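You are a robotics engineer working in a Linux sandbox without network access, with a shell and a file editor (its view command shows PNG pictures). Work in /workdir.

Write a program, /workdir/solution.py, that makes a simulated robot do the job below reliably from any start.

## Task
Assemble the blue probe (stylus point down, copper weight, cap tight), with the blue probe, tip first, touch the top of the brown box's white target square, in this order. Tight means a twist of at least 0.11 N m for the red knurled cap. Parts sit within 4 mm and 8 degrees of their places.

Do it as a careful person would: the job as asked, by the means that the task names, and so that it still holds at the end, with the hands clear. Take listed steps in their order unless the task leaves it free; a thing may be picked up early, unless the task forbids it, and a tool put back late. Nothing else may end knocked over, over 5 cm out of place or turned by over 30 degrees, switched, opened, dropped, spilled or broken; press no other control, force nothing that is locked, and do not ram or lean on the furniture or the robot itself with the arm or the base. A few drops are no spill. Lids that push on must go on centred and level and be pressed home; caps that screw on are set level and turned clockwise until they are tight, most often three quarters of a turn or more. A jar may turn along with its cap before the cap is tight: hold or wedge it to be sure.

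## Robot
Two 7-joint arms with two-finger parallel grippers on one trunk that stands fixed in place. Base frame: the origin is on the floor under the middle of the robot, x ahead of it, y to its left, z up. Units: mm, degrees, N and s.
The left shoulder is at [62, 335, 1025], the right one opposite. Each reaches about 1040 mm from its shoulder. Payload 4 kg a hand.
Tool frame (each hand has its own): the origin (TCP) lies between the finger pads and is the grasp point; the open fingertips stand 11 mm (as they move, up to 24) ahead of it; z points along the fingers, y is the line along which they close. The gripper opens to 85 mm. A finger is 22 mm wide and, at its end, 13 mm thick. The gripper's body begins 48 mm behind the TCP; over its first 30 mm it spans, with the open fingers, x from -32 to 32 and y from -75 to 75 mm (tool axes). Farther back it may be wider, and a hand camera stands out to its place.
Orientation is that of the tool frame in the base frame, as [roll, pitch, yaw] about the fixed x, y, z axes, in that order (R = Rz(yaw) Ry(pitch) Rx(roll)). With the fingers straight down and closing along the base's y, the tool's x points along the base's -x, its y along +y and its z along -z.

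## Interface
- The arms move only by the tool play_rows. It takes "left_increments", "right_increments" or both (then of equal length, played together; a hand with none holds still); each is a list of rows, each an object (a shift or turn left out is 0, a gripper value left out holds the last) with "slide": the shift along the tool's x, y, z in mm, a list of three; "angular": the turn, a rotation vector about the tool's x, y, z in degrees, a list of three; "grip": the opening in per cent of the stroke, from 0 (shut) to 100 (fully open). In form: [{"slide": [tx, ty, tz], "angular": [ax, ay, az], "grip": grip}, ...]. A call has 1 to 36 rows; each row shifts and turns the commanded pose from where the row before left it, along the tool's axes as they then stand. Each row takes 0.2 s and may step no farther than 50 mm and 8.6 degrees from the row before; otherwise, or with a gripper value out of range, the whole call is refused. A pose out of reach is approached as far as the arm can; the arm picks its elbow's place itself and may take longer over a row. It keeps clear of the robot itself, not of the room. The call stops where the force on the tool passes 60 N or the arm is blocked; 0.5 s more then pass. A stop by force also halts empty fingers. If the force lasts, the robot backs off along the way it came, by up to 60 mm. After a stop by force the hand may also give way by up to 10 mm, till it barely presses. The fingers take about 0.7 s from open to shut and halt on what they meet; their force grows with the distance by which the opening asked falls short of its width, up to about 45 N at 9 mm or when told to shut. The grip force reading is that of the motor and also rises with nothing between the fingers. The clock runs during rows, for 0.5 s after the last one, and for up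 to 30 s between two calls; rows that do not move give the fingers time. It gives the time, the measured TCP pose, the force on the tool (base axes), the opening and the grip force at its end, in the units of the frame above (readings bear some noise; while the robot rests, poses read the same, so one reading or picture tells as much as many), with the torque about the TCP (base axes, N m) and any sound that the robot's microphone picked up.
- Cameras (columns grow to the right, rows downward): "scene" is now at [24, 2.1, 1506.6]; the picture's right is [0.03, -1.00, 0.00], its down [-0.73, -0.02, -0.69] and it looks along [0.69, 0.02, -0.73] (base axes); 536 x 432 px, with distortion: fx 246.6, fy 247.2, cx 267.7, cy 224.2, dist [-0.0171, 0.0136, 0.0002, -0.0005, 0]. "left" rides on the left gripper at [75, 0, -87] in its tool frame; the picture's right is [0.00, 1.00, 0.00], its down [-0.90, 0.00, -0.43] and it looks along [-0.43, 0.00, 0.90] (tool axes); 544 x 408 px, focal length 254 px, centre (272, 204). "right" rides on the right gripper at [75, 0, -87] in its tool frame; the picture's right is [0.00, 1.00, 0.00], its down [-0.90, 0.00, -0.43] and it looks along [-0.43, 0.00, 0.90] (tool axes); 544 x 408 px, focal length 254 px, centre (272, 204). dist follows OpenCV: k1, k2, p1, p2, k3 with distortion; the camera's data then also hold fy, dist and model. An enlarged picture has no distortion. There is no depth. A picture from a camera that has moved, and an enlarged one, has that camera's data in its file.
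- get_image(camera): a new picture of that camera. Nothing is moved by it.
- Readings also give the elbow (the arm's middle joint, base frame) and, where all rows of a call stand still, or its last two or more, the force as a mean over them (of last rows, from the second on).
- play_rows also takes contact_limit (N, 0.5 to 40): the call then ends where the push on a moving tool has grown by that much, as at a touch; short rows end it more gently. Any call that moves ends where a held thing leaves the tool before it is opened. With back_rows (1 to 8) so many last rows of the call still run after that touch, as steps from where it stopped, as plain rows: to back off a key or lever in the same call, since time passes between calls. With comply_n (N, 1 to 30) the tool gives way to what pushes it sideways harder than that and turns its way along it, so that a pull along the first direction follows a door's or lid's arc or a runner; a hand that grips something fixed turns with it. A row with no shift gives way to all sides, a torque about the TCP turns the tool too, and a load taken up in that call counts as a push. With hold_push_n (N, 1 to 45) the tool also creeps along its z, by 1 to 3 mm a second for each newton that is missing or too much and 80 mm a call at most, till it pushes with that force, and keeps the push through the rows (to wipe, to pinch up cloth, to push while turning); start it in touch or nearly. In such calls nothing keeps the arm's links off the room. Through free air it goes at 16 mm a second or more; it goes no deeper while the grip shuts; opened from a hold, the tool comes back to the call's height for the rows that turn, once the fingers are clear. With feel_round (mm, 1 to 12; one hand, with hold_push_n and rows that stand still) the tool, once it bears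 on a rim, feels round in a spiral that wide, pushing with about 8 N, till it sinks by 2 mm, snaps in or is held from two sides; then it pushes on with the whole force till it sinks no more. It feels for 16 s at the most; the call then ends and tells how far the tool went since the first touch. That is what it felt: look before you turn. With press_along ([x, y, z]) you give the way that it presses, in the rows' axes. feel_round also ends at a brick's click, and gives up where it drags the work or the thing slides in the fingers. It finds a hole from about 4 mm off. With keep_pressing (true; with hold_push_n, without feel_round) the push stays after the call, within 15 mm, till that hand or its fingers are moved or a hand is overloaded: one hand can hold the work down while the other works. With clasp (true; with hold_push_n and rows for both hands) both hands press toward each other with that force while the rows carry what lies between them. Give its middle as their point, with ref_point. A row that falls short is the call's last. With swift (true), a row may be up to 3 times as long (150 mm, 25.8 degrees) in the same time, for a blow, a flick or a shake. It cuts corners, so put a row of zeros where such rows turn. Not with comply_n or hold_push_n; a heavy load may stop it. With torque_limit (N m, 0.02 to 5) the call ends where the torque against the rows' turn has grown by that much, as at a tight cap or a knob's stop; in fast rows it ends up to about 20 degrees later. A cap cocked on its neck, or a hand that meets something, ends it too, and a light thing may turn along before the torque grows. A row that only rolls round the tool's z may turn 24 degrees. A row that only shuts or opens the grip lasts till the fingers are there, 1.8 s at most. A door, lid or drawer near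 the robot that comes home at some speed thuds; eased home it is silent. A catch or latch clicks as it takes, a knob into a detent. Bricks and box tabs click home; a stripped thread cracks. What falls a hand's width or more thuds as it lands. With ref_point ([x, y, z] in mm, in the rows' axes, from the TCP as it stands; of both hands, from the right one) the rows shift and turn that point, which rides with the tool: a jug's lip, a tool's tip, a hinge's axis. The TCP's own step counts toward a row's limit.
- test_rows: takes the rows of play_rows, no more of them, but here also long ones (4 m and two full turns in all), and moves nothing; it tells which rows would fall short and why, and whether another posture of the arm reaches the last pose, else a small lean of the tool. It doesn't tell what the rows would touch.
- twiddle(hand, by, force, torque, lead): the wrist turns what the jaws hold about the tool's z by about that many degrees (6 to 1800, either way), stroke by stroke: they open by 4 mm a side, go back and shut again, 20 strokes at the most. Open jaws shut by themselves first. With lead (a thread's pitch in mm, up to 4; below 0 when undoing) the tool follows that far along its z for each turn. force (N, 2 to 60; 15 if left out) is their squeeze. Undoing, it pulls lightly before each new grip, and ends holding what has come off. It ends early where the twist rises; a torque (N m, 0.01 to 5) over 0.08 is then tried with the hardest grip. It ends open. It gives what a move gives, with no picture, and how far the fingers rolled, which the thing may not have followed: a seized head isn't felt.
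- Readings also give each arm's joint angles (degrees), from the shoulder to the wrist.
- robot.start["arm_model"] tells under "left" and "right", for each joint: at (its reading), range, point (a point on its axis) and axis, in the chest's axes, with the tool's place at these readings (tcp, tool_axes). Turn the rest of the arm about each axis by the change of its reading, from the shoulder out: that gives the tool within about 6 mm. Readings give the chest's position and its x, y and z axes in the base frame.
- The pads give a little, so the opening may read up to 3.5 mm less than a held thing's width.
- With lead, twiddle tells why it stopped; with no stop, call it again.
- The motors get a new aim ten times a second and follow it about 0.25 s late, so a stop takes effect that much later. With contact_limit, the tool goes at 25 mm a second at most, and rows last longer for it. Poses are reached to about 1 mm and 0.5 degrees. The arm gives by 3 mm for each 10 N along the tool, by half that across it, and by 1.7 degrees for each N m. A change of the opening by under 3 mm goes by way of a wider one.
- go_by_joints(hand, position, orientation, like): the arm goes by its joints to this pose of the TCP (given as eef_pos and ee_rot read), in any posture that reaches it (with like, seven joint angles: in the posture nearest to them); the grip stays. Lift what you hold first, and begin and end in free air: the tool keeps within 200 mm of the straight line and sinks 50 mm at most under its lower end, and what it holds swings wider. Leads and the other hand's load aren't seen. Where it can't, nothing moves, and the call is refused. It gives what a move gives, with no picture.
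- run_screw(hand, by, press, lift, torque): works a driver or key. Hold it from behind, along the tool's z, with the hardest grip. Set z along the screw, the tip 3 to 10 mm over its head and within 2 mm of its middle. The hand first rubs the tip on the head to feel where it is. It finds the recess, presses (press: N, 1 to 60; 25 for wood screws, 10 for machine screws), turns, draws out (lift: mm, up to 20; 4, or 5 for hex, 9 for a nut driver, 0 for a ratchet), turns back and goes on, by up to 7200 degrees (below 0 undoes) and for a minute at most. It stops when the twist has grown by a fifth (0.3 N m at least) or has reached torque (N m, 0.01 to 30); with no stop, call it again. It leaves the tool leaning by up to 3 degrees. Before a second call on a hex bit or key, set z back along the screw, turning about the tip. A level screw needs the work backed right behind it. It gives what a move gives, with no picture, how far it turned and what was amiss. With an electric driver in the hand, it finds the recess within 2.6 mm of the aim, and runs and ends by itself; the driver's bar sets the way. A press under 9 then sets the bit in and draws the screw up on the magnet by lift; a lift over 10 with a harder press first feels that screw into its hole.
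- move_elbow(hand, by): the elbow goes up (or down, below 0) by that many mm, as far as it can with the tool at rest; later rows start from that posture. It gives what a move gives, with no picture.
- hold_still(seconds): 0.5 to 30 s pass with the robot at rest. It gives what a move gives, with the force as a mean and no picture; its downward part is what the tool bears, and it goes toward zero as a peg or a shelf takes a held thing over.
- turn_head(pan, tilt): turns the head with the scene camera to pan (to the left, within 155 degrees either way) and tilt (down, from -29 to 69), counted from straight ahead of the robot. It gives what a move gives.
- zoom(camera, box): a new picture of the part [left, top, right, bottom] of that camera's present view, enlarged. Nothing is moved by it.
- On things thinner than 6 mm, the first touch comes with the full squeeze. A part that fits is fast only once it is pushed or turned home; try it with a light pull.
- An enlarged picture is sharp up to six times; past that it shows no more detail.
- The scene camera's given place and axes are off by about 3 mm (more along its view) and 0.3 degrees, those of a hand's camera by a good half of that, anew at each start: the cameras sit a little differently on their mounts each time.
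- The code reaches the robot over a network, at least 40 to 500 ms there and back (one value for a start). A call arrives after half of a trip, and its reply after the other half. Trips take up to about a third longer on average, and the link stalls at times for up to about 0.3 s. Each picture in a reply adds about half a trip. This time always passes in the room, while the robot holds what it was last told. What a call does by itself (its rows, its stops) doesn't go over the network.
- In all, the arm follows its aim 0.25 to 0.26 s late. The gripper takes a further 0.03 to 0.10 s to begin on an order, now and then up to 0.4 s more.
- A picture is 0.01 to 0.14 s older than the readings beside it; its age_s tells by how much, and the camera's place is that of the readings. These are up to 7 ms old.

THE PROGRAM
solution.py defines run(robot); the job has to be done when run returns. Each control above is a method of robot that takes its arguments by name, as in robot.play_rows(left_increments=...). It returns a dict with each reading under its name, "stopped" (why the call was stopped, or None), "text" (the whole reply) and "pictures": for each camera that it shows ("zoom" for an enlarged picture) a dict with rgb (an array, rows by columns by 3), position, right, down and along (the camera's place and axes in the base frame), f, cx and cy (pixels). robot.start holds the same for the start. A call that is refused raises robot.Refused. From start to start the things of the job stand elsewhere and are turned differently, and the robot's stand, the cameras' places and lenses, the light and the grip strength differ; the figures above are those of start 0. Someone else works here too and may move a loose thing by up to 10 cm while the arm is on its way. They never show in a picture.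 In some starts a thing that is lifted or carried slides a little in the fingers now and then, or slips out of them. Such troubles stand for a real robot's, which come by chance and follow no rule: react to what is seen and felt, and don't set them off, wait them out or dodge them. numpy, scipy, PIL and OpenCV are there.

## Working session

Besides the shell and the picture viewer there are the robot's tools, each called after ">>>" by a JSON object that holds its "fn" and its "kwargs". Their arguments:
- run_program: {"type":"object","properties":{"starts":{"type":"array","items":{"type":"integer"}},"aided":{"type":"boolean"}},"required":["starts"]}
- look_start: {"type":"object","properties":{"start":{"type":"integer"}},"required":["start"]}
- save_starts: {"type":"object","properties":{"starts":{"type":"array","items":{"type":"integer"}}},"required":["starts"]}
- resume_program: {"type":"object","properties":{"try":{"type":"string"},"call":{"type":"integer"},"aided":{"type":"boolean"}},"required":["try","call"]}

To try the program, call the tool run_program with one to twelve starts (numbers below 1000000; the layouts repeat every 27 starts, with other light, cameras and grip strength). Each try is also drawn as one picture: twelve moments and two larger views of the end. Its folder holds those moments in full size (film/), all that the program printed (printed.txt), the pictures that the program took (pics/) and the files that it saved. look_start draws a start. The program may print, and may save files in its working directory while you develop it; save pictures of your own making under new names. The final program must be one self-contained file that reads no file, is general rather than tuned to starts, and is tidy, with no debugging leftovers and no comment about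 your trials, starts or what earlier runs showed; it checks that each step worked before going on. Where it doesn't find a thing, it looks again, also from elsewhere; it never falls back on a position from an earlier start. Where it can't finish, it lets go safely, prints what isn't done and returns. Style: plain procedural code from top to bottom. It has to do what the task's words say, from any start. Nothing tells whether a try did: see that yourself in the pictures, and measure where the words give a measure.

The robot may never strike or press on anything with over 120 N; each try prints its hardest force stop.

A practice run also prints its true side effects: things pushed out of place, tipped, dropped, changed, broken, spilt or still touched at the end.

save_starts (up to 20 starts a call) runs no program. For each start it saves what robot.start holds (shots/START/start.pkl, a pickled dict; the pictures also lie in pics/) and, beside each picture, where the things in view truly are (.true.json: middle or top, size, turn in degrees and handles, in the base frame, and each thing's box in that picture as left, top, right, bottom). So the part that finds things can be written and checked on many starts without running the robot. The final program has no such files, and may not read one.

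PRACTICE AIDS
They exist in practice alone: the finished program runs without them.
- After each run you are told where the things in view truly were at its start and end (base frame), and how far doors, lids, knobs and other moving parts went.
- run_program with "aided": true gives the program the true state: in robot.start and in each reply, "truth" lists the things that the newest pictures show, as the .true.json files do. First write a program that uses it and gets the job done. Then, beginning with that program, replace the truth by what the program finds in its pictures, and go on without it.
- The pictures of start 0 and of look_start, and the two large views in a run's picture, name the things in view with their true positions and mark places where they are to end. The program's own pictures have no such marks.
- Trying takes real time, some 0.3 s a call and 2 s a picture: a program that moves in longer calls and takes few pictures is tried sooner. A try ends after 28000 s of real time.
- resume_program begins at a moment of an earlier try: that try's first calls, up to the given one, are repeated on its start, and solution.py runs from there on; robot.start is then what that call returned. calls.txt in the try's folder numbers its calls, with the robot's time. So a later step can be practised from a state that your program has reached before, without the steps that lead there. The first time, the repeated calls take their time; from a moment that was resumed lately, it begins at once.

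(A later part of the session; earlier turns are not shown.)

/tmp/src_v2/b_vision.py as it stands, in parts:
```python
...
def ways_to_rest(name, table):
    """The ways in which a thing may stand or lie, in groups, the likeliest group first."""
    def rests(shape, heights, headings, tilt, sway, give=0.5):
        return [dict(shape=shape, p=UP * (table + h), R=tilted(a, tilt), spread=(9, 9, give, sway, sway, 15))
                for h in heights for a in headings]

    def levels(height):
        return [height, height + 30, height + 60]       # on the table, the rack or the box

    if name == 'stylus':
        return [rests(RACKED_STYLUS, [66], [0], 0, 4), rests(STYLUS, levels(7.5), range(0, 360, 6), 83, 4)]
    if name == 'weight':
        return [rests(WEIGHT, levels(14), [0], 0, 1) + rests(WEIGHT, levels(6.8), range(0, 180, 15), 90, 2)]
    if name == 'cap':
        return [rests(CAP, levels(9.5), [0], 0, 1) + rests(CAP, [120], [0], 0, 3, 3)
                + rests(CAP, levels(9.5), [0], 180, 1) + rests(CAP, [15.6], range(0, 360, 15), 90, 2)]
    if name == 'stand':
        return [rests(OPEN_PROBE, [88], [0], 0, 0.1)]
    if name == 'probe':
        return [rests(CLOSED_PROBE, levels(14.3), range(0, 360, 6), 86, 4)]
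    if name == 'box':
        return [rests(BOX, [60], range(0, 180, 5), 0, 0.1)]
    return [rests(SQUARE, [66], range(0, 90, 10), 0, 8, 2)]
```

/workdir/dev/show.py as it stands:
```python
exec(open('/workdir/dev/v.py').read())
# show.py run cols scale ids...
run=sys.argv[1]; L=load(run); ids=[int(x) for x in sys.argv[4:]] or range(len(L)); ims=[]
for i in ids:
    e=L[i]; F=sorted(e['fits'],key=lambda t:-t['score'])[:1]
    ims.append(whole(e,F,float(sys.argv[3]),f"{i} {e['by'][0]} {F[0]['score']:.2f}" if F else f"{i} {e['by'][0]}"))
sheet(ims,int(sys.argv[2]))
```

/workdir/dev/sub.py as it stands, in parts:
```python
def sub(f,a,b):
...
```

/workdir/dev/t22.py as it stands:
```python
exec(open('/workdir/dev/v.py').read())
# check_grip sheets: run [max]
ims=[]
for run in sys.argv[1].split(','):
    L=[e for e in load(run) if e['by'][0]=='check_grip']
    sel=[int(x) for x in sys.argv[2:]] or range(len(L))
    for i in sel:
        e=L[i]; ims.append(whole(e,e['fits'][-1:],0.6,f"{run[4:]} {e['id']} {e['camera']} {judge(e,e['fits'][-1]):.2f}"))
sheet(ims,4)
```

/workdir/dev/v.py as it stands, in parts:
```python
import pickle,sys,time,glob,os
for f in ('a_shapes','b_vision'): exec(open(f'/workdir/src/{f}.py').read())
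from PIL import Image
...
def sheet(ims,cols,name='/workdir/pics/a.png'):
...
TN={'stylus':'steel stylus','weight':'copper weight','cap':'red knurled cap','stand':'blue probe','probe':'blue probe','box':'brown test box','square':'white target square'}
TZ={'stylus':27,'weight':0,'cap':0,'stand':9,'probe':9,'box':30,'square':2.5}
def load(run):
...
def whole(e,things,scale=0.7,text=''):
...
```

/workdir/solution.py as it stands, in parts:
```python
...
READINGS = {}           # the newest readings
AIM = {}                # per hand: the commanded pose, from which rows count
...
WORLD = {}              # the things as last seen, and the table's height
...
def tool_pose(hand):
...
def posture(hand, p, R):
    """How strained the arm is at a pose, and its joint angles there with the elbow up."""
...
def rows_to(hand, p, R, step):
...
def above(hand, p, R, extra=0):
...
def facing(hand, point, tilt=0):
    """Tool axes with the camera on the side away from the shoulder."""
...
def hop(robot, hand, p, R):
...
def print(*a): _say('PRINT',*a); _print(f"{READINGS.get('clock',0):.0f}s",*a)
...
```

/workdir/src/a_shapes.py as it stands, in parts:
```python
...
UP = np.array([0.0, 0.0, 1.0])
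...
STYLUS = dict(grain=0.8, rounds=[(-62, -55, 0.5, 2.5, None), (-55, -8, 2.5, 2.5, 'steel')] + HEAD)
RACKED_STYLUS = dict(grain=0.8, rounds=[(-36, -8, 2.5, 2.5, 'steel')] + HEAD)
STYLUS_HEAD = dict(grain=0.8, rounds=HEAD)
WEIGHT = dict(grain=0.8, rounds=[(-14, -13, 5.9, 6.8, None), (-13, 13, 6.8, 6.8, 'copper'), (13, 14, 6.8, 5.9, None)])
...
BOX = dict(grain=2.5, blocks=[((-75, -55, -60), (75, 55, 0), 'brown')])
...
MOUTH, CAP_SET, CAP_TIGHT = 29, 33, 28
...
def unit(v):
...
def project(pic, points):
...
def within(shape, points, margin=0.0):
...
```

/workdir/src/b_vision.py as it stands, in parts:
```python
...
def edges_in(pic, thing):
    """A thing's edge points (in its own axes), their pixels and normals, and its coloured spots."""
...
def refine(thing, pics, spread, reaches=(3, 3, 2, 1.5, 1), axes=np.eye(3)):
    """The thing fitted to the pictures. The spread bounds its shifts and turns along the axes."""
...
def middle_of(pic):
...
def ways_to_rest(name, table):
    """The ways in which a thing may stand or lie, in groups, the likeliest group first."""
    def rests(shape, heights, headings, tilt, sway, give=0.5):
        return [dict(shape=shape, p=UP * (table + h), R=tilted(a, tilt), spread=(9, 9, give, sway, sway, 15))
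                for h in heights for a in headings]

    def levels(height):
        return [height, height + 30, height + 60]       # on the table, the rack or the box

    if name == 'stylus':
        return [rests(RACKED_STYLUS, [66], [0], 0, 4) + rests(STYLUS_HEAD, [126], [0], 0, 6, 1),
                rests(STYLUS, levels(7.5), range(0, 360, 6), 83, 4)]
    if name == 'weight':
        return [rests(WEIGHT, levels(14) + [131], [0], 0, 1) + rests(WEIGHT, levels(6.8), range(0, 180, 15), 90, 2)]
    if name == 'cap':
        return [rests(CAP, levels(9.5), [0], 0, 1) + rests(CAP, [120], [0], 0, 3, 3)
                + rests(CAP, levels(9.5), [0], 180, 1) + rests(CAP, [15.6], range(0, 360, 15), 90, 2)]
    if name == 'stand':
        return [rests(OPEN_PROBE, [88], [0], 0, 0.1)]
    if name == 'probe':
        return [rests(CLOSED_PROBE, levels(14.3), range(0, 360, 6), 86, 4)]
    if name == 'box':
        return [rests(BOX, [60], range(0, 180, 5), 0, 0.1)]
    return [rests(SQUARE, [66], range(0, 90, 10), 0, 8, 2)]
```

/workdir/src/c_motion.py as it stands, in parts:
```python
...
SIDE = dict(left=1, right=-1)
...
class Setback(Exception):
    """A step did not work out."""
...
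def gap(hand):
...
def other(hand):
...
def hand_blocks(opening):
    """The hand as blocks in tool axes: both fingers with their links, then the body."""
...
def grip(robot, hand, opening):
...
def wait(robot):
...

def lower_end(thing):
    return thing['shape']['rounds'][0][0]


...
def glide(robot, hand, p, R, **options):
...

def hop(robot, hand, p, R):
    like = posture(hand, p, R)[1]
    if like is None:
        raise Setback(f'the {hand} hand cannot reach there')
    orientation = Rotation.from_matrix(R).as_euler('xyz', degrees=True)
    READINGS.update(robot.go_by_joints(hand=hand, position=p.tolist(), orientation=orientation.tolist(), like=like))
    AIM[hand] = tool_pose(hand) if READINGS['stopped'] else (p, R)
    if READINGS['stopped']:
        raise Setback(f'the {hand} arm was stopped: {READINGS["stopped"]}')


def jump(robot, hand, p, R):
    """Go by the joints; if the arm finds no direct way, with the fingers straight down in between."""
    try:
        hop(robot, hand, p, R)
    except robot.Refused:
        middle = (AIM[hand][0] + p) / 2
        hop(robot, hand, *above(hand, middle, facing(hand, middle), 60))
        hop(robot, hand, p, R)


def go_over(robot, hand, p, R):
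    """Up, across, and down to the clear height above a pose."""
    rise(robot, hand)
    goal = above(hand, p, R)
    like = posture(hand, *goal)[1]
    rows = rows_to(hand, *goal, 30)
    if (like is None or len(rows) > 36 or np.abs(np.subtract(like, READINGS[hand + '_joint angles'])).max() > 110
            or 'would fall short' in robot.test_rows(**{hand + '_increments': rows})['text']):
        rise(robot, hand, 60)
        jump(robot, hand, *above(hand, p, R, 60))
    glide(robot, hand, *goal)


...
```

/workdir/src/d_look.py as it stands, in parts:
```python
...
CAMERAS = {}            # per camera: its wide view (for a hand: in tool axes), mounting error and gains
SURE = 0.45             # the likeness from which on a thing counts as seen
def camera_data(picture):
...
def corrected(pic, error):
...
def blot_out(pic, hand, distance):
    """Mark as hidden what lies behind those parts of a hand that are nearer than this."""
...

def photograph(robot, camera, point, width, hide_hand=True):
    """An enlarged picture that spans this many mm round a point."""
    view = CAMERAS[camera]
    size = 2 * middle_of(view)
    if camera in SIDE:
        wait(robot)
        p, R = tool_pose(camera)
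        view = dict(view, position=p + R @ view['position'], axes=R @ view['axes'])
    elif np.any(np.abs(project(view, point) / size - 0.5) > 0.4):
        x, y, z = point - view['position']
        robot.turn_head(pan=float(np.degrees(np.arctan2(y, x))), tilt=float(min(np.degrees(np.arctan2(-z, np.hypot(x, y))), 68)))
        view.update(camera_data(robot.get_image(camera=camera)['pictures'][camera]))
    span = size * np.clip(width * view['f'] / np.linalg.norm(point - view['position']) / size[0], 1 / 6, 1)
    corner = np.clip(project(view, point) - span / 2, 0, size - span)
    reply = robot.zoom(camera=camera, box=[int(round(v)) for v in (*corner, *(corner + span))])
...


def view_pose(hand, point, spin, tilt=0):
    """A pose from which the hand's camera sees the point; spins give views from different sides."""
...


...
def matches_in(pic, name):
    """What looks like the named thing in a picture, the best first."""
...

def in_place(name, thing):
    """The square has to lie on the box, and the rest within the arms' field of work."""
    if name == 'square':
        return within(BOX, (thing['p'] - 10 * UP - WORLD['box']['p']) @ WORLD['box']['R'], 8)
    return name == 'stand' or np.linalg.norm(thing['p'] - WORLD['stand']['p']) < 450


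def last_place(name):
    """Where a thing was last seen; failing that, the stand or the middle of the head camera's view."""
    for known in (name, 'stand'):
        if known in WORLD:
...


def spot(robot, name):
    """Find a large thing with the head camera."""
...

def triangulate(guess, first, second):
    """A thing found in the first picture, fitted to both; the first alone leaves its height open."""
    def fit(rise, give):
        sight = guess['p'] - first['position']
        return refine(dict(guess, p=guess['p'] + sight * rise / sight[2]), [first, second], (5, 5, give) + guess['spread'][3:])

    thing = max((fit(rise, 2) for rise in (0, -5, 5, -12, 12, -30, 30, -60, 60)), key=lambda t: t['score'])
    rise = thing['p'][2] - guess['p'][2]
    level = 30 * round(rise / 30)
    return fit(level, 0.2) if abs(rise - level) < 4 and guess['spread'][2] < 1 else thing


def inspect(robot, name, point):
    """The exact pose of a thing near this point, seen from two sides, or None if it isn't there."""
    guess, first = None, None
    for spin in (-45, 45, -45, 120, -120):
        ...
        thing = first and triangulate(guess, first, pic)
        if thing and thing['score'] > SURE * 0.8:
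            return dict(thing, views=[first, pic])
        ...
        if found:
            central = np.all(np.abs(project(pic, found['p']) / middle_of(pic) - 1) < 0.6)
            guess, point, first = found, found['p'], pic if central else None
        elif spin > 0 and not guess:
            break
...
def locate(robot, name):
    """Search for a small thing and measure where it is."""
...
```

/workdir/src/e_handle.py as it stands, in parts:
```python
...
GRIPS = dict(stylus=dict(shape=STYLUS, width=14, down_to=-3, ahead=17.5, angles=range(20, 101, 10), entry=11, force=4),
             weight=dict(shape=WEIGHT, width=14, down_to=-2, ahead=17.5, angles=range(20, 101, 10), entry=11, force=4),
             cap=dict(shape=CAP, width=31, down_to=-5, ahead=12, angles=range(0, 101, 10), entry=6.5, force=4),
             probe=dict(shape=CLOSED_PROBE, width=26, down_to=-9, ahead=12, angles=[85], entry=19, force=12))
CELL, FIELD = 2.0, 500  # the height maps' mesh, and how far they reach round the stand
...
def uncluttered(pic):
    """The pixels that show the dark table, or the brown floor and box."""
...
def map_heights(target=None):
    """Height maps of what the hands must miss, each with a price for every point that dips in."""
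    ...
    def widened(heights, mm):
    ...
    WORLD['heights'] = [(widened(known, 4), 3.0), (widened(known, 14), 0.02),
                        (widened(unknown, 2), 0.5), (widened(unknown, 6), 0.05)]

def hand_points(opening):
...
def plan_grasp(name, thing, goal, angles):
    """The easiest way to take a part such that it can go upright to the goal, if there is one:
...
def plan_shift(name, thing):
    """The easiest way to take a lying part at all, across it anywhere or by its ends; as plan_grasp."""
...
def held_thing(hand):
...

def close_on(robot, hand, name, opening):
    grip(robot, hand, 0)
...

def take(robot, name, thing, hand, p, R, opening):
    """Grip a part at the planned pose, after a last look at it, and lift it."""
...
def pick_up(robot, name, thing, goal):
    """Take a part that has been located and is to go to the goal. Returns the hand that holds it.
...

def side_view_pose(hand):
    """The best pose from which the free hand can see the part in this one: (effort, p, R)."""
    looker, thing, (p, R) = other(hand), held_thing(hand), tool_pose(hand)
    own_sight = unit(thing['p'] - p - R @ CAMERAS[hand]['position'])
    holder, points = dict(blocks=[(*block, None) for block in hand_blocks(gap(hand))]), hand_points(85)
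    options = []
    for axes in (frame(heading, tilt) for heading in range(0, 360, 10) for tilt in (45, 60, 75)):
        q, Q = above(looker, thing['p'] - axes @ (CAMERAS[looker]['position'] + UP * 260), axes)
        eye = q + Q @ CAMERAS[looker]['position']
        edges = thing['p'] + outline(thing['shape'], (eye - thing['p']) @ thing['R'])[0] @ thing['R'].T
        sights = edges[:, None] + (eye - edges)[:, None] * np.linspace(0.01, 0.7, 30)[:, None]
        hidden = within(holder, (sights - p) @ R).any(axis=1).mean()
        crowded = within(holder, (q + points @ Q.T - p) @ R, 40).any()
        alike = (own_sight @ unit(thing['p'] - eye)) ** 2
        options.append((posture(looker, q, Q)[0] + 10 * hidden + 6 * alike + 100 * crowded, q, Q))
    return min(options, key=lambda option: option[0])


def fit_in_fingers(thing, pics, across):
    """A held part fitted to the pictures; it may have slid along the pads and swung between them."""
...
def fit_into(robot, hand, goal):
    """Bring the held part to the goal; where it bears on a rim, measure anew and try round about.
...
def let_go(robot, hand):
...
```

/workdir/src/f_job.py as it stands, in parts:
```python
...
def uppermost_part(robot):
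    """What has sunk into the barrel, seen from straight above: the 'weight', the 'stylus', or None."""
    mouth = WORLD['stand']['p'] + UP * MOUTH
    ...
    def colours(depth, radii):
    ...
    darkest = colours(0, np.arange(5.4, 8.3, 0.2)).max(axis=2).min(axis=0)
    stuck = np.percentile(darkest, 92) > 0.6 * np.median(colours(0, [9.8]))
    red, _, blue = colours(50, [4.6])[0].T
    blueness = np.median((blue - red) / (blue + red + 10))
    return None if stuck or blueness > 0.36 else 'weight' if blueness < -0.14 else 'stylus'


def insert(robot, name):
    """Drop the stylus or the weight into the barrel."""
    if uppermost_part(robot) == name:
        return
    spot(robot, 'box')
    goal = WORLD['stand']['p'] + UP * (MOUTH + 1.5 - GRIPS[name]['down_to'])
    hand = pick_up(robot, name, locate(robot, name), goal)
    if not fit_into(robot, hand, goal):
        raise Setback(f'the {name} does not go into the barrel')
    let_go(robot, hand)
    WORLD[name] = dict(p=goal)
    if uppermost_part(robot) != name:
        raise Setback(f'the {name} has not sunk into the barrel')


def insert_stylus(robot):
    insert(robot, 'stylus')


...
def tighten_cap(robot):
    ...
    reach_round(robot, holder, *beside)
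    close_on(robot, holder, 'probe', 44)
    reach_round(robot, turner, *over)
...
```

View /workdir/pics/a.png

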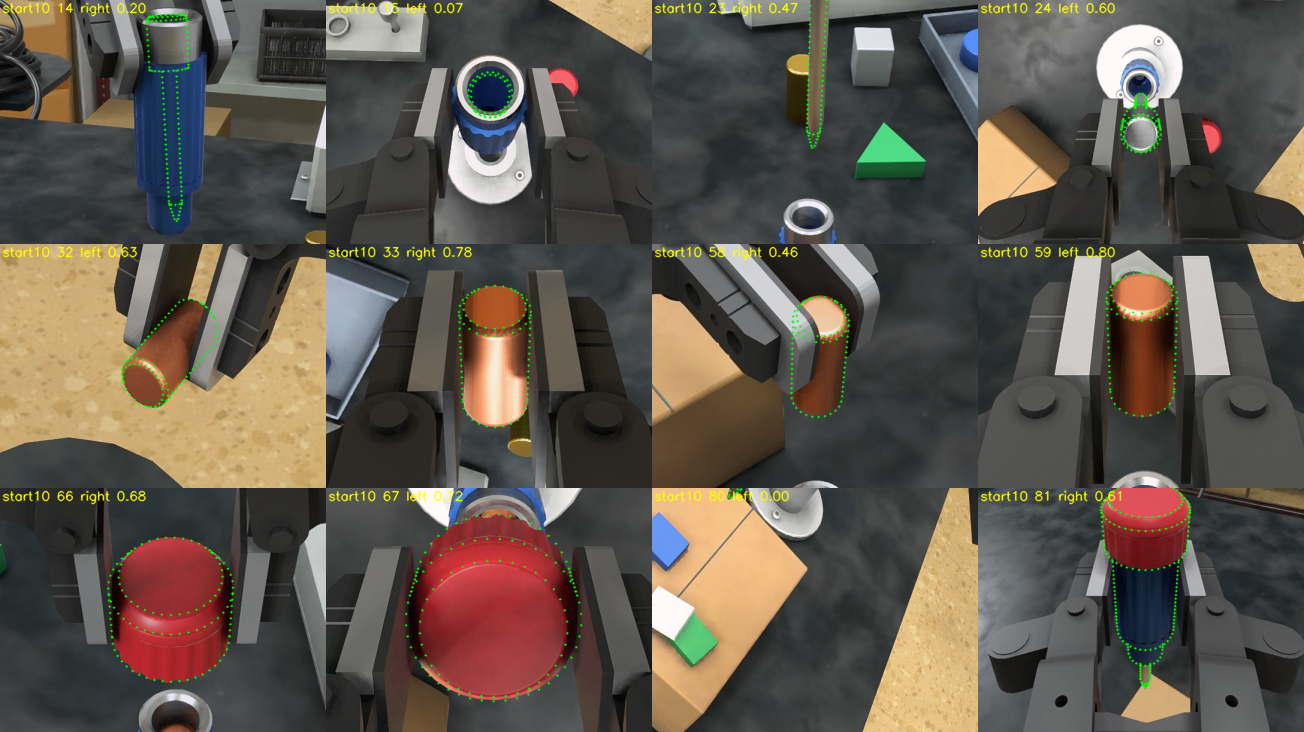

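```bash
cd /workdir && awk '($1>300 && $1<312) || ($1>418 && $1<436) || ($1>463 && $1<480) || ($1>540 && $1<570)' runs/020_start10/log.txt | sed 's/, /,/g' | cut -c1-210 | grep -v 'test.*ok'; python dev/t22.py 020_start23,020_start14,020_start15 0 1 2 3 && cp pics/a.png pics/b.png; python dev/show.py 020_start10 3 0.8 42 43 44 47 48 49
```

```text
 300.4    #168 play r [727.8,-143.0,824.6] [180.0,10.0,-111.0] F[-1.7,-0.8,3.4] gap 32.1 j[13,60,6,48,-15,66,-116] 
 301.6    #169 play r [729.1,-143.3,824.6] [-180.0,10.0,-111.0] F[0.7,-0.9,1.9] gap 13.3 j[13,60,6,49,-15,65,-116] 
 303.0    #170 play r [729.0,-142.5,851.3] [-180.0,10.0,-111.0] F[0.0,0.0,-0.3] gap 13.3 j[14,58,6,47,-15,69,-116] 
 303.0 lifted [-8.8,0.0,19.3] 80.1 true_inhand[-8.6,0.4,20.2]
 304.6    #171 play r [729.6,-141.9,973.1] [-178.0,12.0,-111.0] F[0.7,0.6,-1.5] gap 13.3 j[14,52,7,38,-15,81,-119] 
 305.8    #172 play r [729.4,-140.9,1033.4] [-173.0,16.0,-109.0] F[0.6,0.2,-0.9] gap 13.3 j[13,46,5,41,-14,78,-118] 
 305.8 #173 REFUSED go_by_joints it found no way there; nothing moved
 305.8 #174 REFUSED go_by_joints it found no way there; nothing moved
 305.8 PRINT Setback: it found no way there; nothing moved
 418.7 pic 44 right look_from_above<inspect<locate
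 418.7 inspect [634.0,-56.0,837.0] weight p[661.8,-58.9,807.3] tilt 90.4 score 0.75 ERR[-0.2,0.1,0.3] truetilt 90
 418.7 plan_grasp 0.4 right [669.9,-54.8,825.1] z [-0.01,-0.0,-1.0] x [0.89,0.46,-0.01] 32
 418.7 plan_shift 0.0 right [649.9,-65.0,826.1] z [0.15,0.08,-0.98] x [0.88,0.45,0.17] 32.0
 423.3    #237 play r [669.5,-55.0,973.3] [180.0,-6.0,27.0] F[0.6,-0.9,-0.2] gap 85.5 j[14,53,-30,40,24,84,-7] 
 424.4    #238 play r [669.5,-55.0,973.4] [180.0,-6.0,27.0] F[-0.9,-0.4,-0.7] gap 31.4 j[14,53,-30,40,24,84,-7] 
 429.8    #239 play r [670.5,-55.4,854.5] [180.0,0.0,27.0] F[0.0,0.6,0.1] gap 31.4 j[15,63,-29,41,26,80,-7] 
 430.9 pic 45 right take<pick_up<insert
 432.3    #242 play r [670.6,-55.3,852.2] [180.0,0.0,27.0] F[0.2,0.1,-0.1] gap 31.4 j[15,63,-29,42,26,79,-7] ["stopped in row 3 (right hand): the force on the tool changed by as much as was asked; the commanded
 432.3 PRINT Setback: the right hand was stopped on its way down
 434.3    #243 play r [670.7,-55.5,1034.4] [179.0,-12.0,27.0] F[0.7,0.4,-0.3] gap 31.4 j[13,47,-30,43,24,82,-7] 
 463.1 pic 50 right look_from_above<inspect<locate
 463.1 inspect [634.0,-56.0,837.0] weight p[661.0,-59.0,802.5] tilt 90.1 score 0.60 ERR[-1.0,0.0,-4.5] truetilt 90
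 463.1 plan_grasp 57.9 left [646.8,-64.2,821.5] z [0.32,0.12,-0.94] x [-0.88,-0.32,-0.34] 32
 463.1 plan_shift 42.8 right [654.5,-61.3,821.5] z [0.32,0.12,-0.94] x [0.88,0.32,0.34] 32.0
 467.1    #263 play r [654.8,-61.2,975.7] [180.0,-20.0,20.0] F[0.9,0.3,-0.2] gap 85.2 j[11,39,-26,71,24,54,-20] 
 468.3    #264 play r [654.9,-61.7,975.7] [180.0,-20.0,20.0] F[-0.5,1.1,0.2] gap 31.5 j[10,39,-27,71,24,54,-20] 
 473.9    #265 play r [655.1,-60.7,850.0] [180.0,-20.0,20.0] F[0.2,0.1,1.0] gap 31.5 j[13,46,-21,81,28,37,-25] 
 474.9 pic 51 right take<pick_up<insert
 477.7    #268 play r [654.9,-61.8,825.7] [180.0,-20.0,20.0] F[-0.5,-0.9,1.4] gap 31.5 j[14,48,-19,82,29,34,-26] ["stopped in row 7 (right hand): the force on the tool changed by as much as was asked; the comma
 477.7 PRINT Setback: the right hand was stopped on its way down
 540.9    #299 play l [650.0,-64.7,852.2] [-180.0,10.0,-153.0] F[0.2,0.7,-1.6] gap 13.6 j[37,63,0,37,9,75,113] 
 540.9 lifted [-8.8,0.0,20.2] 80.1 true_inhand[-8.9,0.2,21.0]
 542.5    #300 play l [649.3,-65.5,974.9] [-172.0,14.0,-152.0] F[0.3,-0.1,0.1] gap 13.6 j[38,50,0,43,9,73,113] 
 544.5    #301 play l [650.5,-65.4,1038.5] [-166.0,16.0,-150.0] F[0.7,0.9,-0.7] gap 13.6 j[37,44,0,45,9,71,112] 
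 544.5 #302 REFUSED go_by_joints it found no way there; nothing moved
 551.8    #303 go_b l [645.0,10.9,1044.0] [180.0,-12.0,-29.0] F[0.9,-0.8,-0.2] gap 13.4 j[28,43,1,44,-1,80,1] 
 561.4    #304 go_b l [638.8,84.7,1050.2] [179.0,-80.0,-49.0] F[-0.6,0.0,-0.5] gap 13.4 j[0,33,-2,117,56,-60,-23] 
 562.6    #305 play l [639.9,84.6,990.2] [179.0,-80.0,-49.0] F[0.2,-0.1,-0.4] gap 13.4 j[0,41,-2,119,52,-66,-14] 
 568.7    #307 play r [650.4,-103.3,1045.7] [-180.0,-45.0,90.0] F[-0.5,-0.2,-0.2] gap 85.3 j[-13,46,-32,59,-22,72,87] 
 569.7 pic 58 right check_grip<bring_over<fit_into
```

View /workdir/pics/b.png

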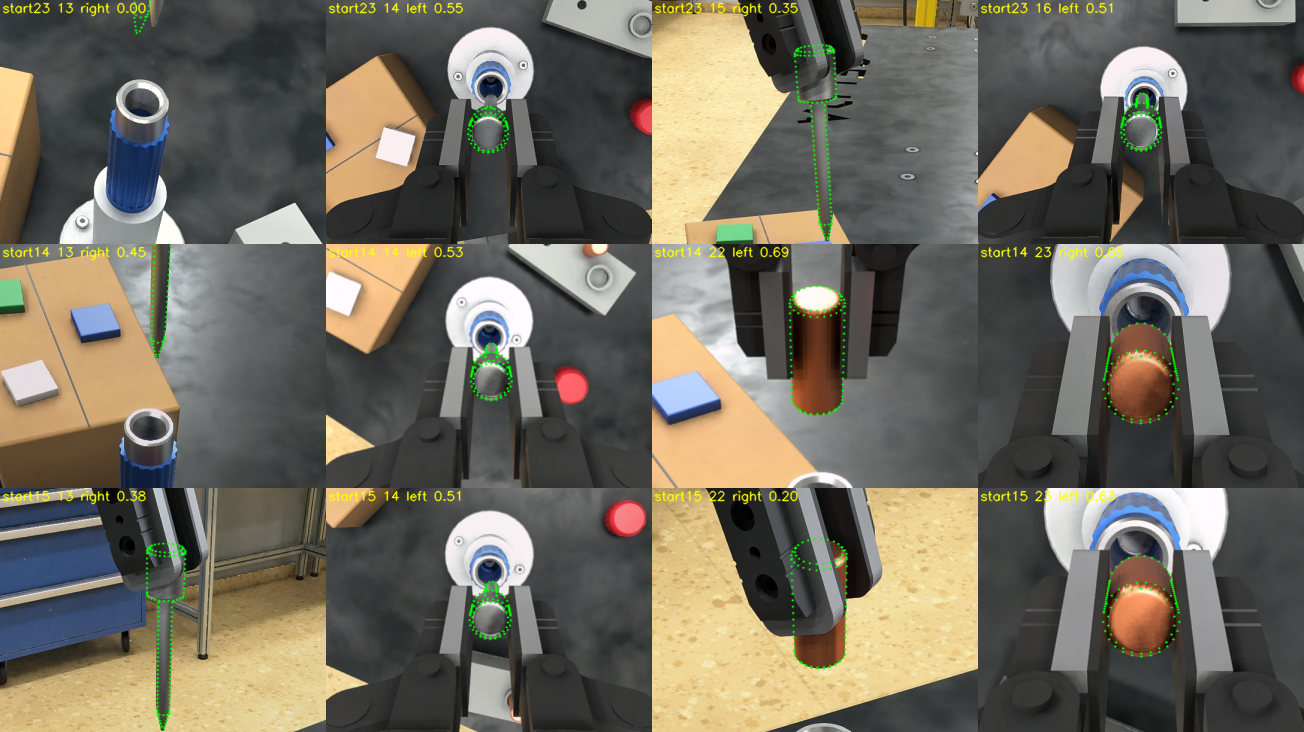

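View /workdir/pics/a.png

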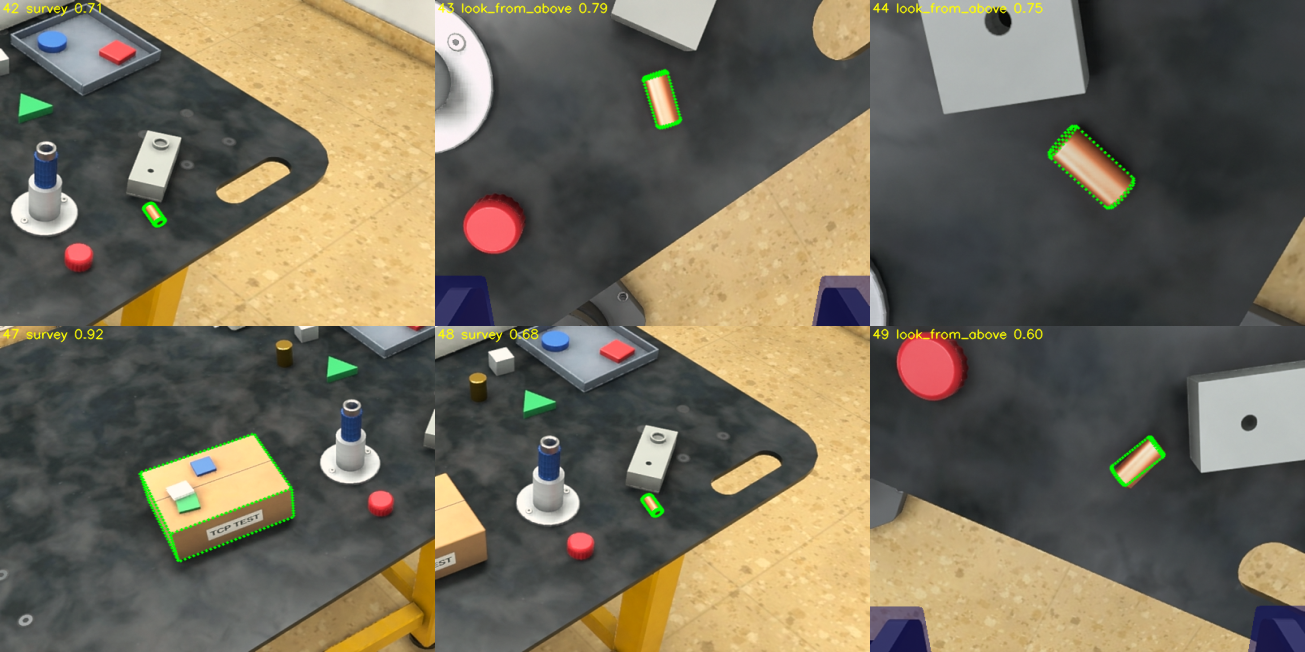

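```bash
cd /workdir && grep -n -B3 -A6 '30[45]\.[0-9]' runs/020_start10/calls.txt | cut -c1-330 | head -30
```

```text
168-168 300.4 s play_rows
169-169 301.6 s play_rows
170-170 303.0 s play_rows
171:171 304.6 s play_rows
172:172 305.8 s play_rows
173-173 306.5 s test_rows
174-174 312.1 s play_rows
175-175 313.2 s hold_still
176-176 313.3 s zoom
177-177 314.4 s hold_still
178-178 314.5 s zoom
```

```bash
cd /workdir && cat src/?_*.py > solution.py && cat >> solution.py <<'EOF'

def run(robot):
    READINGS.update(robot.start); WORLD.update(table=800.0)
    hand='right'; AIM[hand]=tool_pose(hand)
    def show(t): print(t, READINGS['right_eef_pos'], [int(a) for a in READINGS['right_joint angles']], round(READINGS['clock']))
    def go(p,R,t):
        like=posture(hand,p,R)[1]
        try:
            hop(robot,hand,p,R); show(t+' ok'); return True
        except robot.Refused as e: print(t,'refused',np.round(p),np.round(like),e); return False
    show('start'); print(READINGS['left_eef_pos'])
    p0,R0=AIM[hand]
    for m in ([684,-42,1042.],[670,-42,1042.],[700,-60,1042.],[684,-42,1080.],[650,-42,1042.]):
        m=np.array(m); p,R=above(hand,m,facing(hand,m),60)
        print(robot.test_rows(right_increments=rows_to(hand,p,R,30))['text'][:150])
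        if go(p,R,'neutral'): go(p0,R0,'back')
EOF
```

```text
(no output)
```

>>> {"fn": "resume_program", "kwargs": {"try": "020_start10", "call": 172}}

```text
start 10: the program ran to its end; ended at 305 s after 10 calls; force stops 0; side effects: tp weight is still touched; picture: runs/021_start10/film.png
truly, at the start (base frame, mm): steel stylus middle [716.0, -51.0, 839.0], turned -12.0 degrees; copper weight middle [733.0, -132.0, 807.0], turned -21.0 degrees; red knurled cap middle [578.0, 23.0, 809.0], turned 72.0 degrees; blue probe middle [651.0, 71.0, 879.0], turned -45.0 degrees; white target square middle [521.0, 257.0, 866.0], turned 130.0 degrees; green target square middle [506.0, 244.0, 862.0], turned -63.0 degrees; blue target square middle [568.0, 242.0, 862.0], turned -55.0 degrees; brown test box middle [548.0, 222.0, 830.0], turned -54.0 degrees; grey stylus rack middle [742.0, -56.0, 818.0], turned -12.0 degrees
truly, at the end (base frame, mm): steel stylus middle [651.0, 70.0, 845.0], turned 3.0 degrees; copper weight middle [738.0, -130.0, 1017.0], turned -23.0 degrees; red knurled cap middle [578.0, 23.0, 809.0], turned 72.0 degrees; blue probe middle [651.0, 70.0, 879.0], turned -86.0 degrees; white target square middle [521.0, 257.0, 866.0], turned 130.0 degrees; grey stylus rack middle [742.0, -56.0, 818.0], turned -12.0 degrees; green test triangle middle [842.0, 116.0, 807.0], turned 65.0 degrees; red test square middle [1001.0, 3.0, 809.0], turned 53.0 degrees; grey sample tray middle [1008.0, 53.0, 810.0], turned 45.0 degrees; brass test cylinder middle [863.0, 198.0, 820.0], turned 45.0 degrees; blue test disc middle [1015.0, 102.0, 810.0], turned 45.0 degrees; aluminium gauge cube middle [940.0, 177.0, 815.0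], turned 33.0 degrees
truly, parts that move: blue camera button slides from 0 (shut) to 4 (open) mm: -0 at the start, -0 to -0 on the way, -0 at the end
start [731.1, -143.0, 1033.2] [11, 46, 2, 41, -11, 78, -120] 304
[273.8, 588.1, 1150.2]
every row is in reach
neutral refused [ 684.  -42. 1042.] [25. 44.  0. 43. -0. 78. -0.] it found no way there; nothing moved
every row is in reach
neutral refused [ 670.  -42. 1042.] [26. 45.  0. 41.  0. 82. -0.] it found no way there; nothing moved
every row is in reach
neutral refused [ 700.  -60. 1042.] [23. 46.  0. 40. -0. 79.  0.] it found no way there; nothing moved
every row is in reach
neutral refused [ 684.  -42. 1080.] [25. 42.  0. 41. -0. 79.  0.] it found no way there; nothing moved
every row is in reach
neutral refused [ 650.  -42. 1042.] [26. 45.  0. 41.  0. 86.  0.] it found no way there; nothing moved
```

```bash
cd /workdir && cat > /tmp/e2.py <<'EOF'
exec(open('/workdir/dev/sub.py').read())
def between(f,a,b,new):
    s=open('/workdir/src/'+f).read(); i=s.index(a); j=s.index(b,i); open('/workdir/src/'+f,'w').write(s[:i]+new+s[j:])
between('c_motion.py','def hop(','def go_over(','''def hop(robot, hand, p, R):
    """Go by the joints. Returns False if the arm finds no way."""
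    like = posture(hand, p, R)[1]
    if like is None:
        raise Setback(f'the {hand} hand cannot reach there')
    orientation = Rotation.from_matrix(R).as_euler('xyz', degrees=True)
    try:
        READINGS.update(robot.go_by_joints(hand=hand, position=p.tolist(), orientation=orientation.tolist(), like=like))
    except robot.Refused:
        return False
    AIM[hand] = tool_pose(hand) if READINGS['stopped'] else (p, R)
    if READINGS['stopped']:
        raise Setback(f'the {hand} arm was stopped: {READINGS["stopped"]}')
    return True


def jump(robot, hand, p, R):
    """Go to a far pose; if there is no direct way, with the fingers straight down in between."""
    middle = (AIM[hand][0] + p) / 2
    if not hop(robot, hand, p, R):
        for pose in (above(hand, middle, facing(hand, middle), 60), (p, R)):
            if not hop(robot, hand, *pose):
                glide(robot, hand, *pose)


''')
between('d_look.py','def triangulate(','def inspect(','''def triangulate(guess, first, second):
    """A thing found in the first picture, fitted to both; the first alone leaves its height open.
    Heights at which it would rest on the table, the rack or the box are favoured."""
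    sight, firm = guess['p'] - first['position'], guess['spread'][2] < 1
    starts = [(rise, 2, 0) for rise in (0, -5, 5, -12, 12, -30, 30, -60, 60)]
    starts += [(rise, 0.2, 0.1) for rise in (0, -30, 30, -60, 60) if firm]
    fits = []
    for rise, give, bonus in starts:
        start = dict(guess, p=guess['p'] + sight * rise / sight[2])
        fit = refine(start, [first, second], (5, 5, give) + guess['spread'][3:])
        fits.append((fit['score'] + bonus - (fit['p'][2] < WORLD['table'] + 2), fit))
    return max(fits, key=lambda fit: fit[0])[1]


''')
sub('d_look.py',"if thing and thing['score'] > SURE * 0.8:","if thing and thing['score'] > SURE * 0.8 and in_place(name, thing):")
between('d_look.py','def in_place(','def last_place(','''def in_place(name, thing):
    """The square has to lie on the box, a stuck part to be at the barrel's mouth, the rest near the stand."""
    if name == 'square':
        return within(BOX, (thing['p'] - 10 * UP - WORLD['box']['p']) @ WORLD['box']['R'], 8)
    if name.startswith('stuck'):
        return np.linalg.norm(thing['p'] - WORLD['stand']['p'] - UP * (MOUTH + 12)) < 10
    return name == 'stand' or np.linalg.norm(thing['p'] - WORLD['stand']['p']) < 450


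''')
between('d_look.py','def photograph(','def view_pose(','''def hand_view(hand, p, R):
    """A hand camera's wide view with the tool at this pose."""
    view = CAMERAS[hand]
    return dict(view, position=p + R @ view['position'], axes=R @ view['axes'])


def off_centre(pic, points):
    """How far toward the border points lie in a picture: 0 in its middle, 1 at its edge."""
    return np.abs(project(pic, points) / middle_of(pic) - 1).max(axis=-1)


def photograph(robot, camera, point, width, hide_hand=True):
    """An enlarged picture that spans this many mm round a point."""
    view = CAMERAS[camera]
    if camera in SIDE:
        wait(robot)
        view = hand_view(camera, *tool_pose(camera))
    elif off_centre(view, point) > 0.8:
        x, y, z = point - view['position']
        pan, tilt = np.degrees([np.arctan2(y, x), np.arctan2(-z, np.hypot(x, y))])
        robot.turn_head(pan=float(pan), tilt=float(min(tilt, 68)))
        view.update(camera_data(robot.get_image(camera=camera)['pictures'][camera]))
    size = 2 * middle_of(view)
    span = size * np.clip(width * view['f'] / np.linalg.norm(point - view['position']) / size[0], 1 / 6, 1)
    corner = np.clip(project(view, point) - span / 2, 0, size - span)
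    reply = robot.zoom(camera=camera, box=[int(round(v)) for v in (*corner, *(corner + span))])
    pic = camera_data(reply['pictures']['zoom'])
    if camera in SIDE:
        pic.update(position=view['position'], axes=view['axes'])
    pic = corrected(pic, view['error'])
    pic.update(rgb=np.clip(pic['rgb'] * view['gains'], 0, 255).astype(np.uint8),
               free=np.ones(pic['rgb'].shape[:2], np.float32), maps={})
    if camera in SIDE and hide_hand:
        blot_out(pic, camera, np.inf)
    return pic


''')
sub('d_look.py',"""            central = np.all(np.abs(project(pic, found['p']) / middle_of(pic) - 1) < 0.6)
            guess, point, first = found, found['p'], pic if central else None
""","""            guess, point, first = found, found['p'], pic if off_centre(pic, found['p']) < 0.7 else None
""")
sub('b_vision.py',"""        return [rests(RACKED_STYLUS, [66], [0], 0, 4) + rests(STYLUS_HEAD, [126], [0], 0, 6, 1),
                rests(STYLUS, levels(7.5), range(0, 360, 6), 83, 4)]""",
"""        return [rests(RACKED_STYLUS, [66], [0], 0, 4), rests(STYLUS, levels(7.5), range(0, 360, 6), 83, 4)]
    if name == 'stuck stylus':
        return [rests(STYLUS_HEAD, [126], [0], 0, 6)]
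    if name == 'stuck weight':
        return [rests(WEIGHT, [130], [0], 0, 6, 2)]""")
sub('b_vision.py',"rests(WEIGHT, levels(14) + [131], [0], 0, 1) + rests","rests(WEIGHT, levels(14), [0], 0, 1) + rests")
between('e_handle.py','def side_view_pose(','def fit_in_fingers(','''def side_view_pose(hand):
    """The best pose from which the free hand can see the part in this one: (effort, p, R)."""
    looker, thing, (p, R) = other(hand), held_thing(hand), tool_pose(hand)
    own_sight = unit(thing['p'] - hand_view(hand, p, R)['position'])
    holder, points = dict(blocks=[(*block, None) for block in hand_blocks(gap(hand))]), hand_points(85)
    options = []
    for axes in (frame(heading, tilt) for heading in range(0, 360, 10) for tilt in (55, 70, 85)):
        q, Q = above(looker, thing['p'] - axes @ [40, 0, 170], axes)
        view = hand_view(looker, q, Q)
        edges = thing['p'] + edges_in(view, thing)[0] @ thing['R'].T
        sights = edges[:, None] + (view['position'] - edges)[:, None] * np.linspace(0.01, 0.7, 30)[:, None]
        hidden = within(holder, (sights - p) @ R).any(axis=1) | (off_centre(view, edges) > 0.9)
        crowded = within(holder, (q + points @ Q.T - p) @ R, 40).any()
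        alike = (own_sight @ unit(thing['p'] - view['position'])) ** 2
        options.append((posture(looker, q, Q)[0] + 12 * hidden.mean() + 5 * alike + 100 * crowded, q, Q))
    return min(options, key=lambda option: option[0])


''')
sub('e_handle.py',"""                        (widened(unknown, 2), 0.5), (widened(unknown, 6), 0.05)]""","""                        (widened(unknown, 2), 0.8), (widened(unknown, 6), 0.2), (widened(unknown, 10), 0.02)]""")
between('e_handle.py','def close_on(','def take(','''def close_on(robot, hand, name):
    grip(robot, hand, 0)
    if not any(size - 4 < gap(hand) < size + 2.5 for size in (GRIPS[name]['width'], -2 * lower_end(GRIPS[name]['shape']))):
        raise Setback(f'the fingers did not close on the {name}')


''')
sub('e_handle.py',"close_on(robot, hand, name, opening)","close_on(robot, hand, name)")
sub('f_job.py',"close_on(robot, holder, 'probe', 44)","close_on(robot, holder, 'probe')")
s=open('/workdir/src/c_motion.py').read()
s=s.replace("""def lower_end(thing):
    return thing['shape']['rounds'][0][0]""","""def lower_end(part):
    return part['shape']['rounds'][0][0]""")
open('/workdir/src/c_motion.py','w').write(s)
sub('e_handle.py',"-2 * lower_end(GRIPS[name]['shape'])","-2 * lower_end(GRIPS[name])")
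sub('f_job.py','''    """What has sunk into the barrel, seen from straight above: the 'weight', the 'stylus', or None."""''','''    """What shows in the barrel from straight above: 'nothing', the 'stylus', the 'weight', or a 'stuck' part."""''')
sub('f_job.py',"""    stuck = np.percentile(darkest, 92) > 0.6 * np.median(colours(0, [9.8]))
""","""    if np.percentile(darkest, 92) > 0.6 * np.median(colours(0, [9.8])):
        return 'stuck'
""")
sub('f_job.py',"return None if stuck or blueness > 0.36 else","return 'nothing' if blueness > 0.36 else")
between('f_job.py','def insert(','def insert_stylus(','''def insert(robot, name):
    """Drop the stylus or the weight into the barrel."""
    uppermost = uppermost_part(robot)
    if uppermost == name:
        return
    spot(robot, 'box')
    goal = WORLD['stand']['p'] + UP * (MOUTH + 1.5 - GRIPS[name]['down_to'])
    stuck = uppermost == 'stuck' and inspect(robot, 'stuck ' + name, goal)
    hand = pick_up(robot, name, stuck or locate(robot, name), goal)
    if not fit_into(robot, hand, goal):
        raise Setback(f'the {name} does not go into the barrel')
    let_go(robot, hand)
    WORLD[name] = dict(p=goal)
    if uppermost_part(robot) != name:
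        raise Setback(f'the {name} has not sunk into the barrel')


''')
EOF
python /tmp/e2.py && ./build.sh && cat > dev/t23.py <<'EOF'
exec(open('/workdir/dev/v.py').read())
for f in ('c_motion','d_look','e_handle'): exec(open(f'/workdir/src/{f}.py').read())
# re-triangulate + re-plan at every 'take'
for run in sorted(glob.glob('/workdir/runs/'+sys.argv[1])):
    L=load(os.path.basename(run))
    for e in L:
        if e['by'][0]!='take': continue
        name={'insert_stylus':'stylus','insert_weight':'weight','close_probe':'cap'}.get(next((b for b in e['by'] if b in('insert_stylus','insert_weight','close_probe')),None))
        if not name: continue
        WORLD.clear(); WORLD.update(e['world']); WORLD['failed']=[]
        WORLD['survey']=[x for x in L[:e['id']] if x['by'][0]=='survey'][-1]
        v=[x for x in L[:e['id']] if x['by'][0]=='look_from_above'][-2:]
        g=next(matches_in(v[0],name),None)
        if g is None: print(os.path.basename(run),name,'no guess'); continue
        t=dict(triangulate(g,*v),views=v); tr=e['truth'][TN[name]]
        map_heights(t); goal=WORLD['stand']['p']+UP*33
        a=plan_grasp(name,t,goal,GRIPS[name]['angles']); lying=abs(t['R'][2,2])<0.95
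        b=plan_shift(name,t) if lying else [np.nan]
        print(os.path.basename(run),e['id'],name,'lying' if lying else '',f"score {t['score']:.2f} err",np.round(t['p']-t['R'][:,2]*TZ[name]-tr['centre'],1),f"grasp {a[0]:.1f} {a[1]} open {a[4]} z{np.round(a[3][:,2],2)} shift {b[0]:.1f}")
EOF
(python dev/t23.py '018_start1[02]' > /tmp/o1 2>&1 &  python dev/t23.py '020_*' > /tmp/o2 2>&1; wait; cat /tmp/o1 /tmp/o2)
```

```text
1450 solution.py
018_start10 12 stylus  score 0.70 err [-0.6  0.8  0.2] grasp 0.0 left open 32 z[ 0.3  -0.17 -0.94] shift nan
018_start10 22 stylus lying score 0.42 err [0.8 3.6 0.3] grasp 3.2 right open 32 z[ 0.07 -0.04 -1.  ] shift 0.4
018_start10 31 weight lying score 0.45 err [-1.1  1.4  0. ] grasp 3.0 right open 32 z[ 0.09  0.15 -0.98] shift 0.0
018_start10 40 weight lying score 0.70 err [-0.3  0.4 -0. ] grasp 3.1 right open 32 z[ 0.1   0.15 -0.98] shift 0.0
018_start10 49 weight lying score 0.71 err [0.4 0.6 0. ] grasp 2.9 right open 32 z[ 0.09  0.15 -0.98] shift 0.0
018_start10 59 weight lying score 0.66 err [-0.   0.1  0. ] grasp 3.2 right open 32 z[ 0.1   0.15 -0.98] shift 0.0
018_start10 68 weight lying score 0.71 err [ 0.5  0.1 -0. ] grasp 3.0 right open 32 z[ 0.1   0.15 -0.98] shift 0.0
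018_start10 77 weight lying score 0.70 err [0.  0.6 0. ] grasp 3.2 right open 32 z[ 0.1   0.15 -0.98] shift 0.0
018_start12 12 stylus  score 0.64 err [-0.5  0.3  0.6] grasp 0.0 left open 32 z[ 0.32 -0.12 -0.94] shift nan
018_start12 21 weight  score 0.85 err [-0.5  0.1  0.6] grasp 0.8 left open 32 z[ 0.06 -0.34 -0.94] shift nan
018_start12 28 weight lying score 0.58 err [0.9 0.3 0.4] grasp 13.0 right open 32 z[ 0.07  0.17 -0.98] shift 0.6
018_start12 34 weight lying score 0.53 err [0.5 0.5 0.4] grasp 12.9 right open 32 z[ 0.06  0.16 -0.98] shift 0.6
018_start12 40 weight lying score 0.53 err [0.4 0.2 0.4] grasp 11.9 right open 32 z[ 0.07  0.17 -0.98] shift 0.7
018_start12 46 weight lying score 0.63 err [ 0.6 -0.1  0.5] grasp 0.0 right open 32 z[ 0.  0. -1.] shift 0.0
018_start12 54 cap  score 0.94 err [0.3 0.1 1.1] grasp 0.0 left open 49 z[ 0.13 -0.11 -0.98] shift nan
020_start10 stylus no guess
020_start10 22 stylus  score 0.69 err [-0.8  0.2  0.5] grasp 0.0 left open 32 z[ 0.3  -0.17 -0.94] shift nan
020_start10 31 weight lying score 0.66 err [0.1 0.2 0.3] grasp 2.9 right open 32 z[ 0.07  0.17 -0.98] shift 0.1
020_start10 39 weight lying score 0.69 err [ 69.  -71.9   0.3] grasp 2.6 right open 32 z[ 0.06  0.16 -0.98] shift 0.1
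020_start10 45 weight lying score 0.75 err [-0.2  0.1  0.3] grasp 0.4 right open 32 z[-0.01 -0.   -1.  ] shift 0.0
020_start10 51 weight lying score 0.43 err [-0.9  1.7  0.3] grasp 0.3 right open 32 z[-0. -0. -1.] shift 0.0
020_start10 57 weight lying score 0.73 err [-0.   0.2  0.3] grasp 0.3 right open 32 z[-0. -0. -1.] shift 0.0
020_start10 65 cap  score 0.94 err [0.4 0.3 1. ] grasp 0.0 left open 49 z[ 0.17 -0.03 -0.98] shift nan
020_start14 12 stylus  score 0.68 err [-0.   0.7  0.8] grasp 0.0 left open 32 z[ 0.3  -0.17 -0.94] shift nan
020_start14 21 weight  score 0.76 err [-0.2  0.6 -2.9] grasp 1.2 right open 32 z[ 0.3   0.17 -0.94] shift nan
020_start14 29 cap  score 0.93 err [-0.2 -0.1  1.2] grasp 0.1 left open 49 z[ 0.16 -0.06 -0.98] shift nan
020_start15 12 stylus  score 0.61 err [ 0.7 -0.3  0.3] grasp 0.1 left open 32 z[ 0.26 -0.22 -0.94] shift nan
020_start15 21 weight  score 0.83 err [-0.   0.5  0.3] grasp 0.9 right open 32 z[ 0.06  0.34 -0.94] shift nan
020_start15 29 cap  score 0.94 err [-0.2  0.3  0.7] grasp 0.0 right open 49 z[ 0.15  0.09 -0.98] shift nan
020_start23 12 stylus  score 0.68 err [0.3 0.5 0.3] grasp 0.0 left open 32 z[ 0.22 -0.26 -0.94] shift nan
020_start23 23 weight lying score 0.70 err [-0.2 -0.1  0.1] grasp 0.0 right open 32 z[ 0.  0. -1.] shift 0.0
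020_start23 31 cap  score 0.94 err [ 0.5 -0.2  0.8] grasp 0.0 right open 49 z[ 0.15  0.09 -0.98] shift nan
```

```bash
cd /workdir && cat > dev/t24.py <<'EOF'
exec(open('/workdir/dev/v.py').read())
for f in ('c_motion','d_look','e_handle'): exec(open(f'/workdir/src/{f}.py').read())
L=load(sys.argv[1]); e=L[int(sys.argv[2])]; name=sys.argv[3]
WORLD.update(e['world']); WORLD['failed']=[]
WORLD['survey']=[x for x in L[:e['id']] if x['by'][0]=='survey'][-1]
v=[x for x in L[:e['id']] if x['by'][0]=='look_from_above'][-2:]
t=dict(e['world'][name],views=v); map_heights(t)
a=plan_grasp(name,t,WORLD['stand']['p']+UP*33,GRIPS[name]['angles']); print(a[:3])
H=WORLD['heights'][2][0]-WORLD['table']; c=((t['p']-WORLD['stand']['p']+FIELD)[:2]/CELL).astype(int)
im=cv2.resize(np.clip(H[c[1]-50:c[1]+50,c[0]-50:c[0]+50]*6,0,255).astype(np.uint8),(408,408),interpolation=cv2.INTER_NEAREST); im=np.dstack([im]*3)
pts=a[2]+hand_points(a[4])@a[3].T
for q in pts[pts[:,2]<WORLD['table']+36]:
    u=(((q-WORLD['stand']['p']+FIELD)[:2]/CELL-c+50)+0.5)*4.08; cv2.circle(im,(int(u[0]),int(u[1])),1,(255,0,0),-1)
im=np.pad(im[::-1],((0,0),(0,136),(0,0)))
ims=[im,whole(e,[t],1)]
for p in v+[WORLD['survey']]:
    x=p['rgb'].copy(); x[uncluttered(p)<0.5,1]=255; ims.append(cv2.resize(x,(544,408)))
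sheet(ims,3); print(e['truth'].get('grey stylus rack'))
EOF
python dev/t24.py 020_start10 45 weight
```

```text
(np.float64(0.3503986467847122), 'right', array([669.86548465, -54.75338811, 825.0892564 ]))
{'name': 'grey stylus rack', 'centre': [742.0, -56.0, 818.0], 'size': [100.0, 44.0, 36.0], 'yaw': -12.0, 'tilt': 0, 'foot_top_z': [800.0, 836.0]}
```

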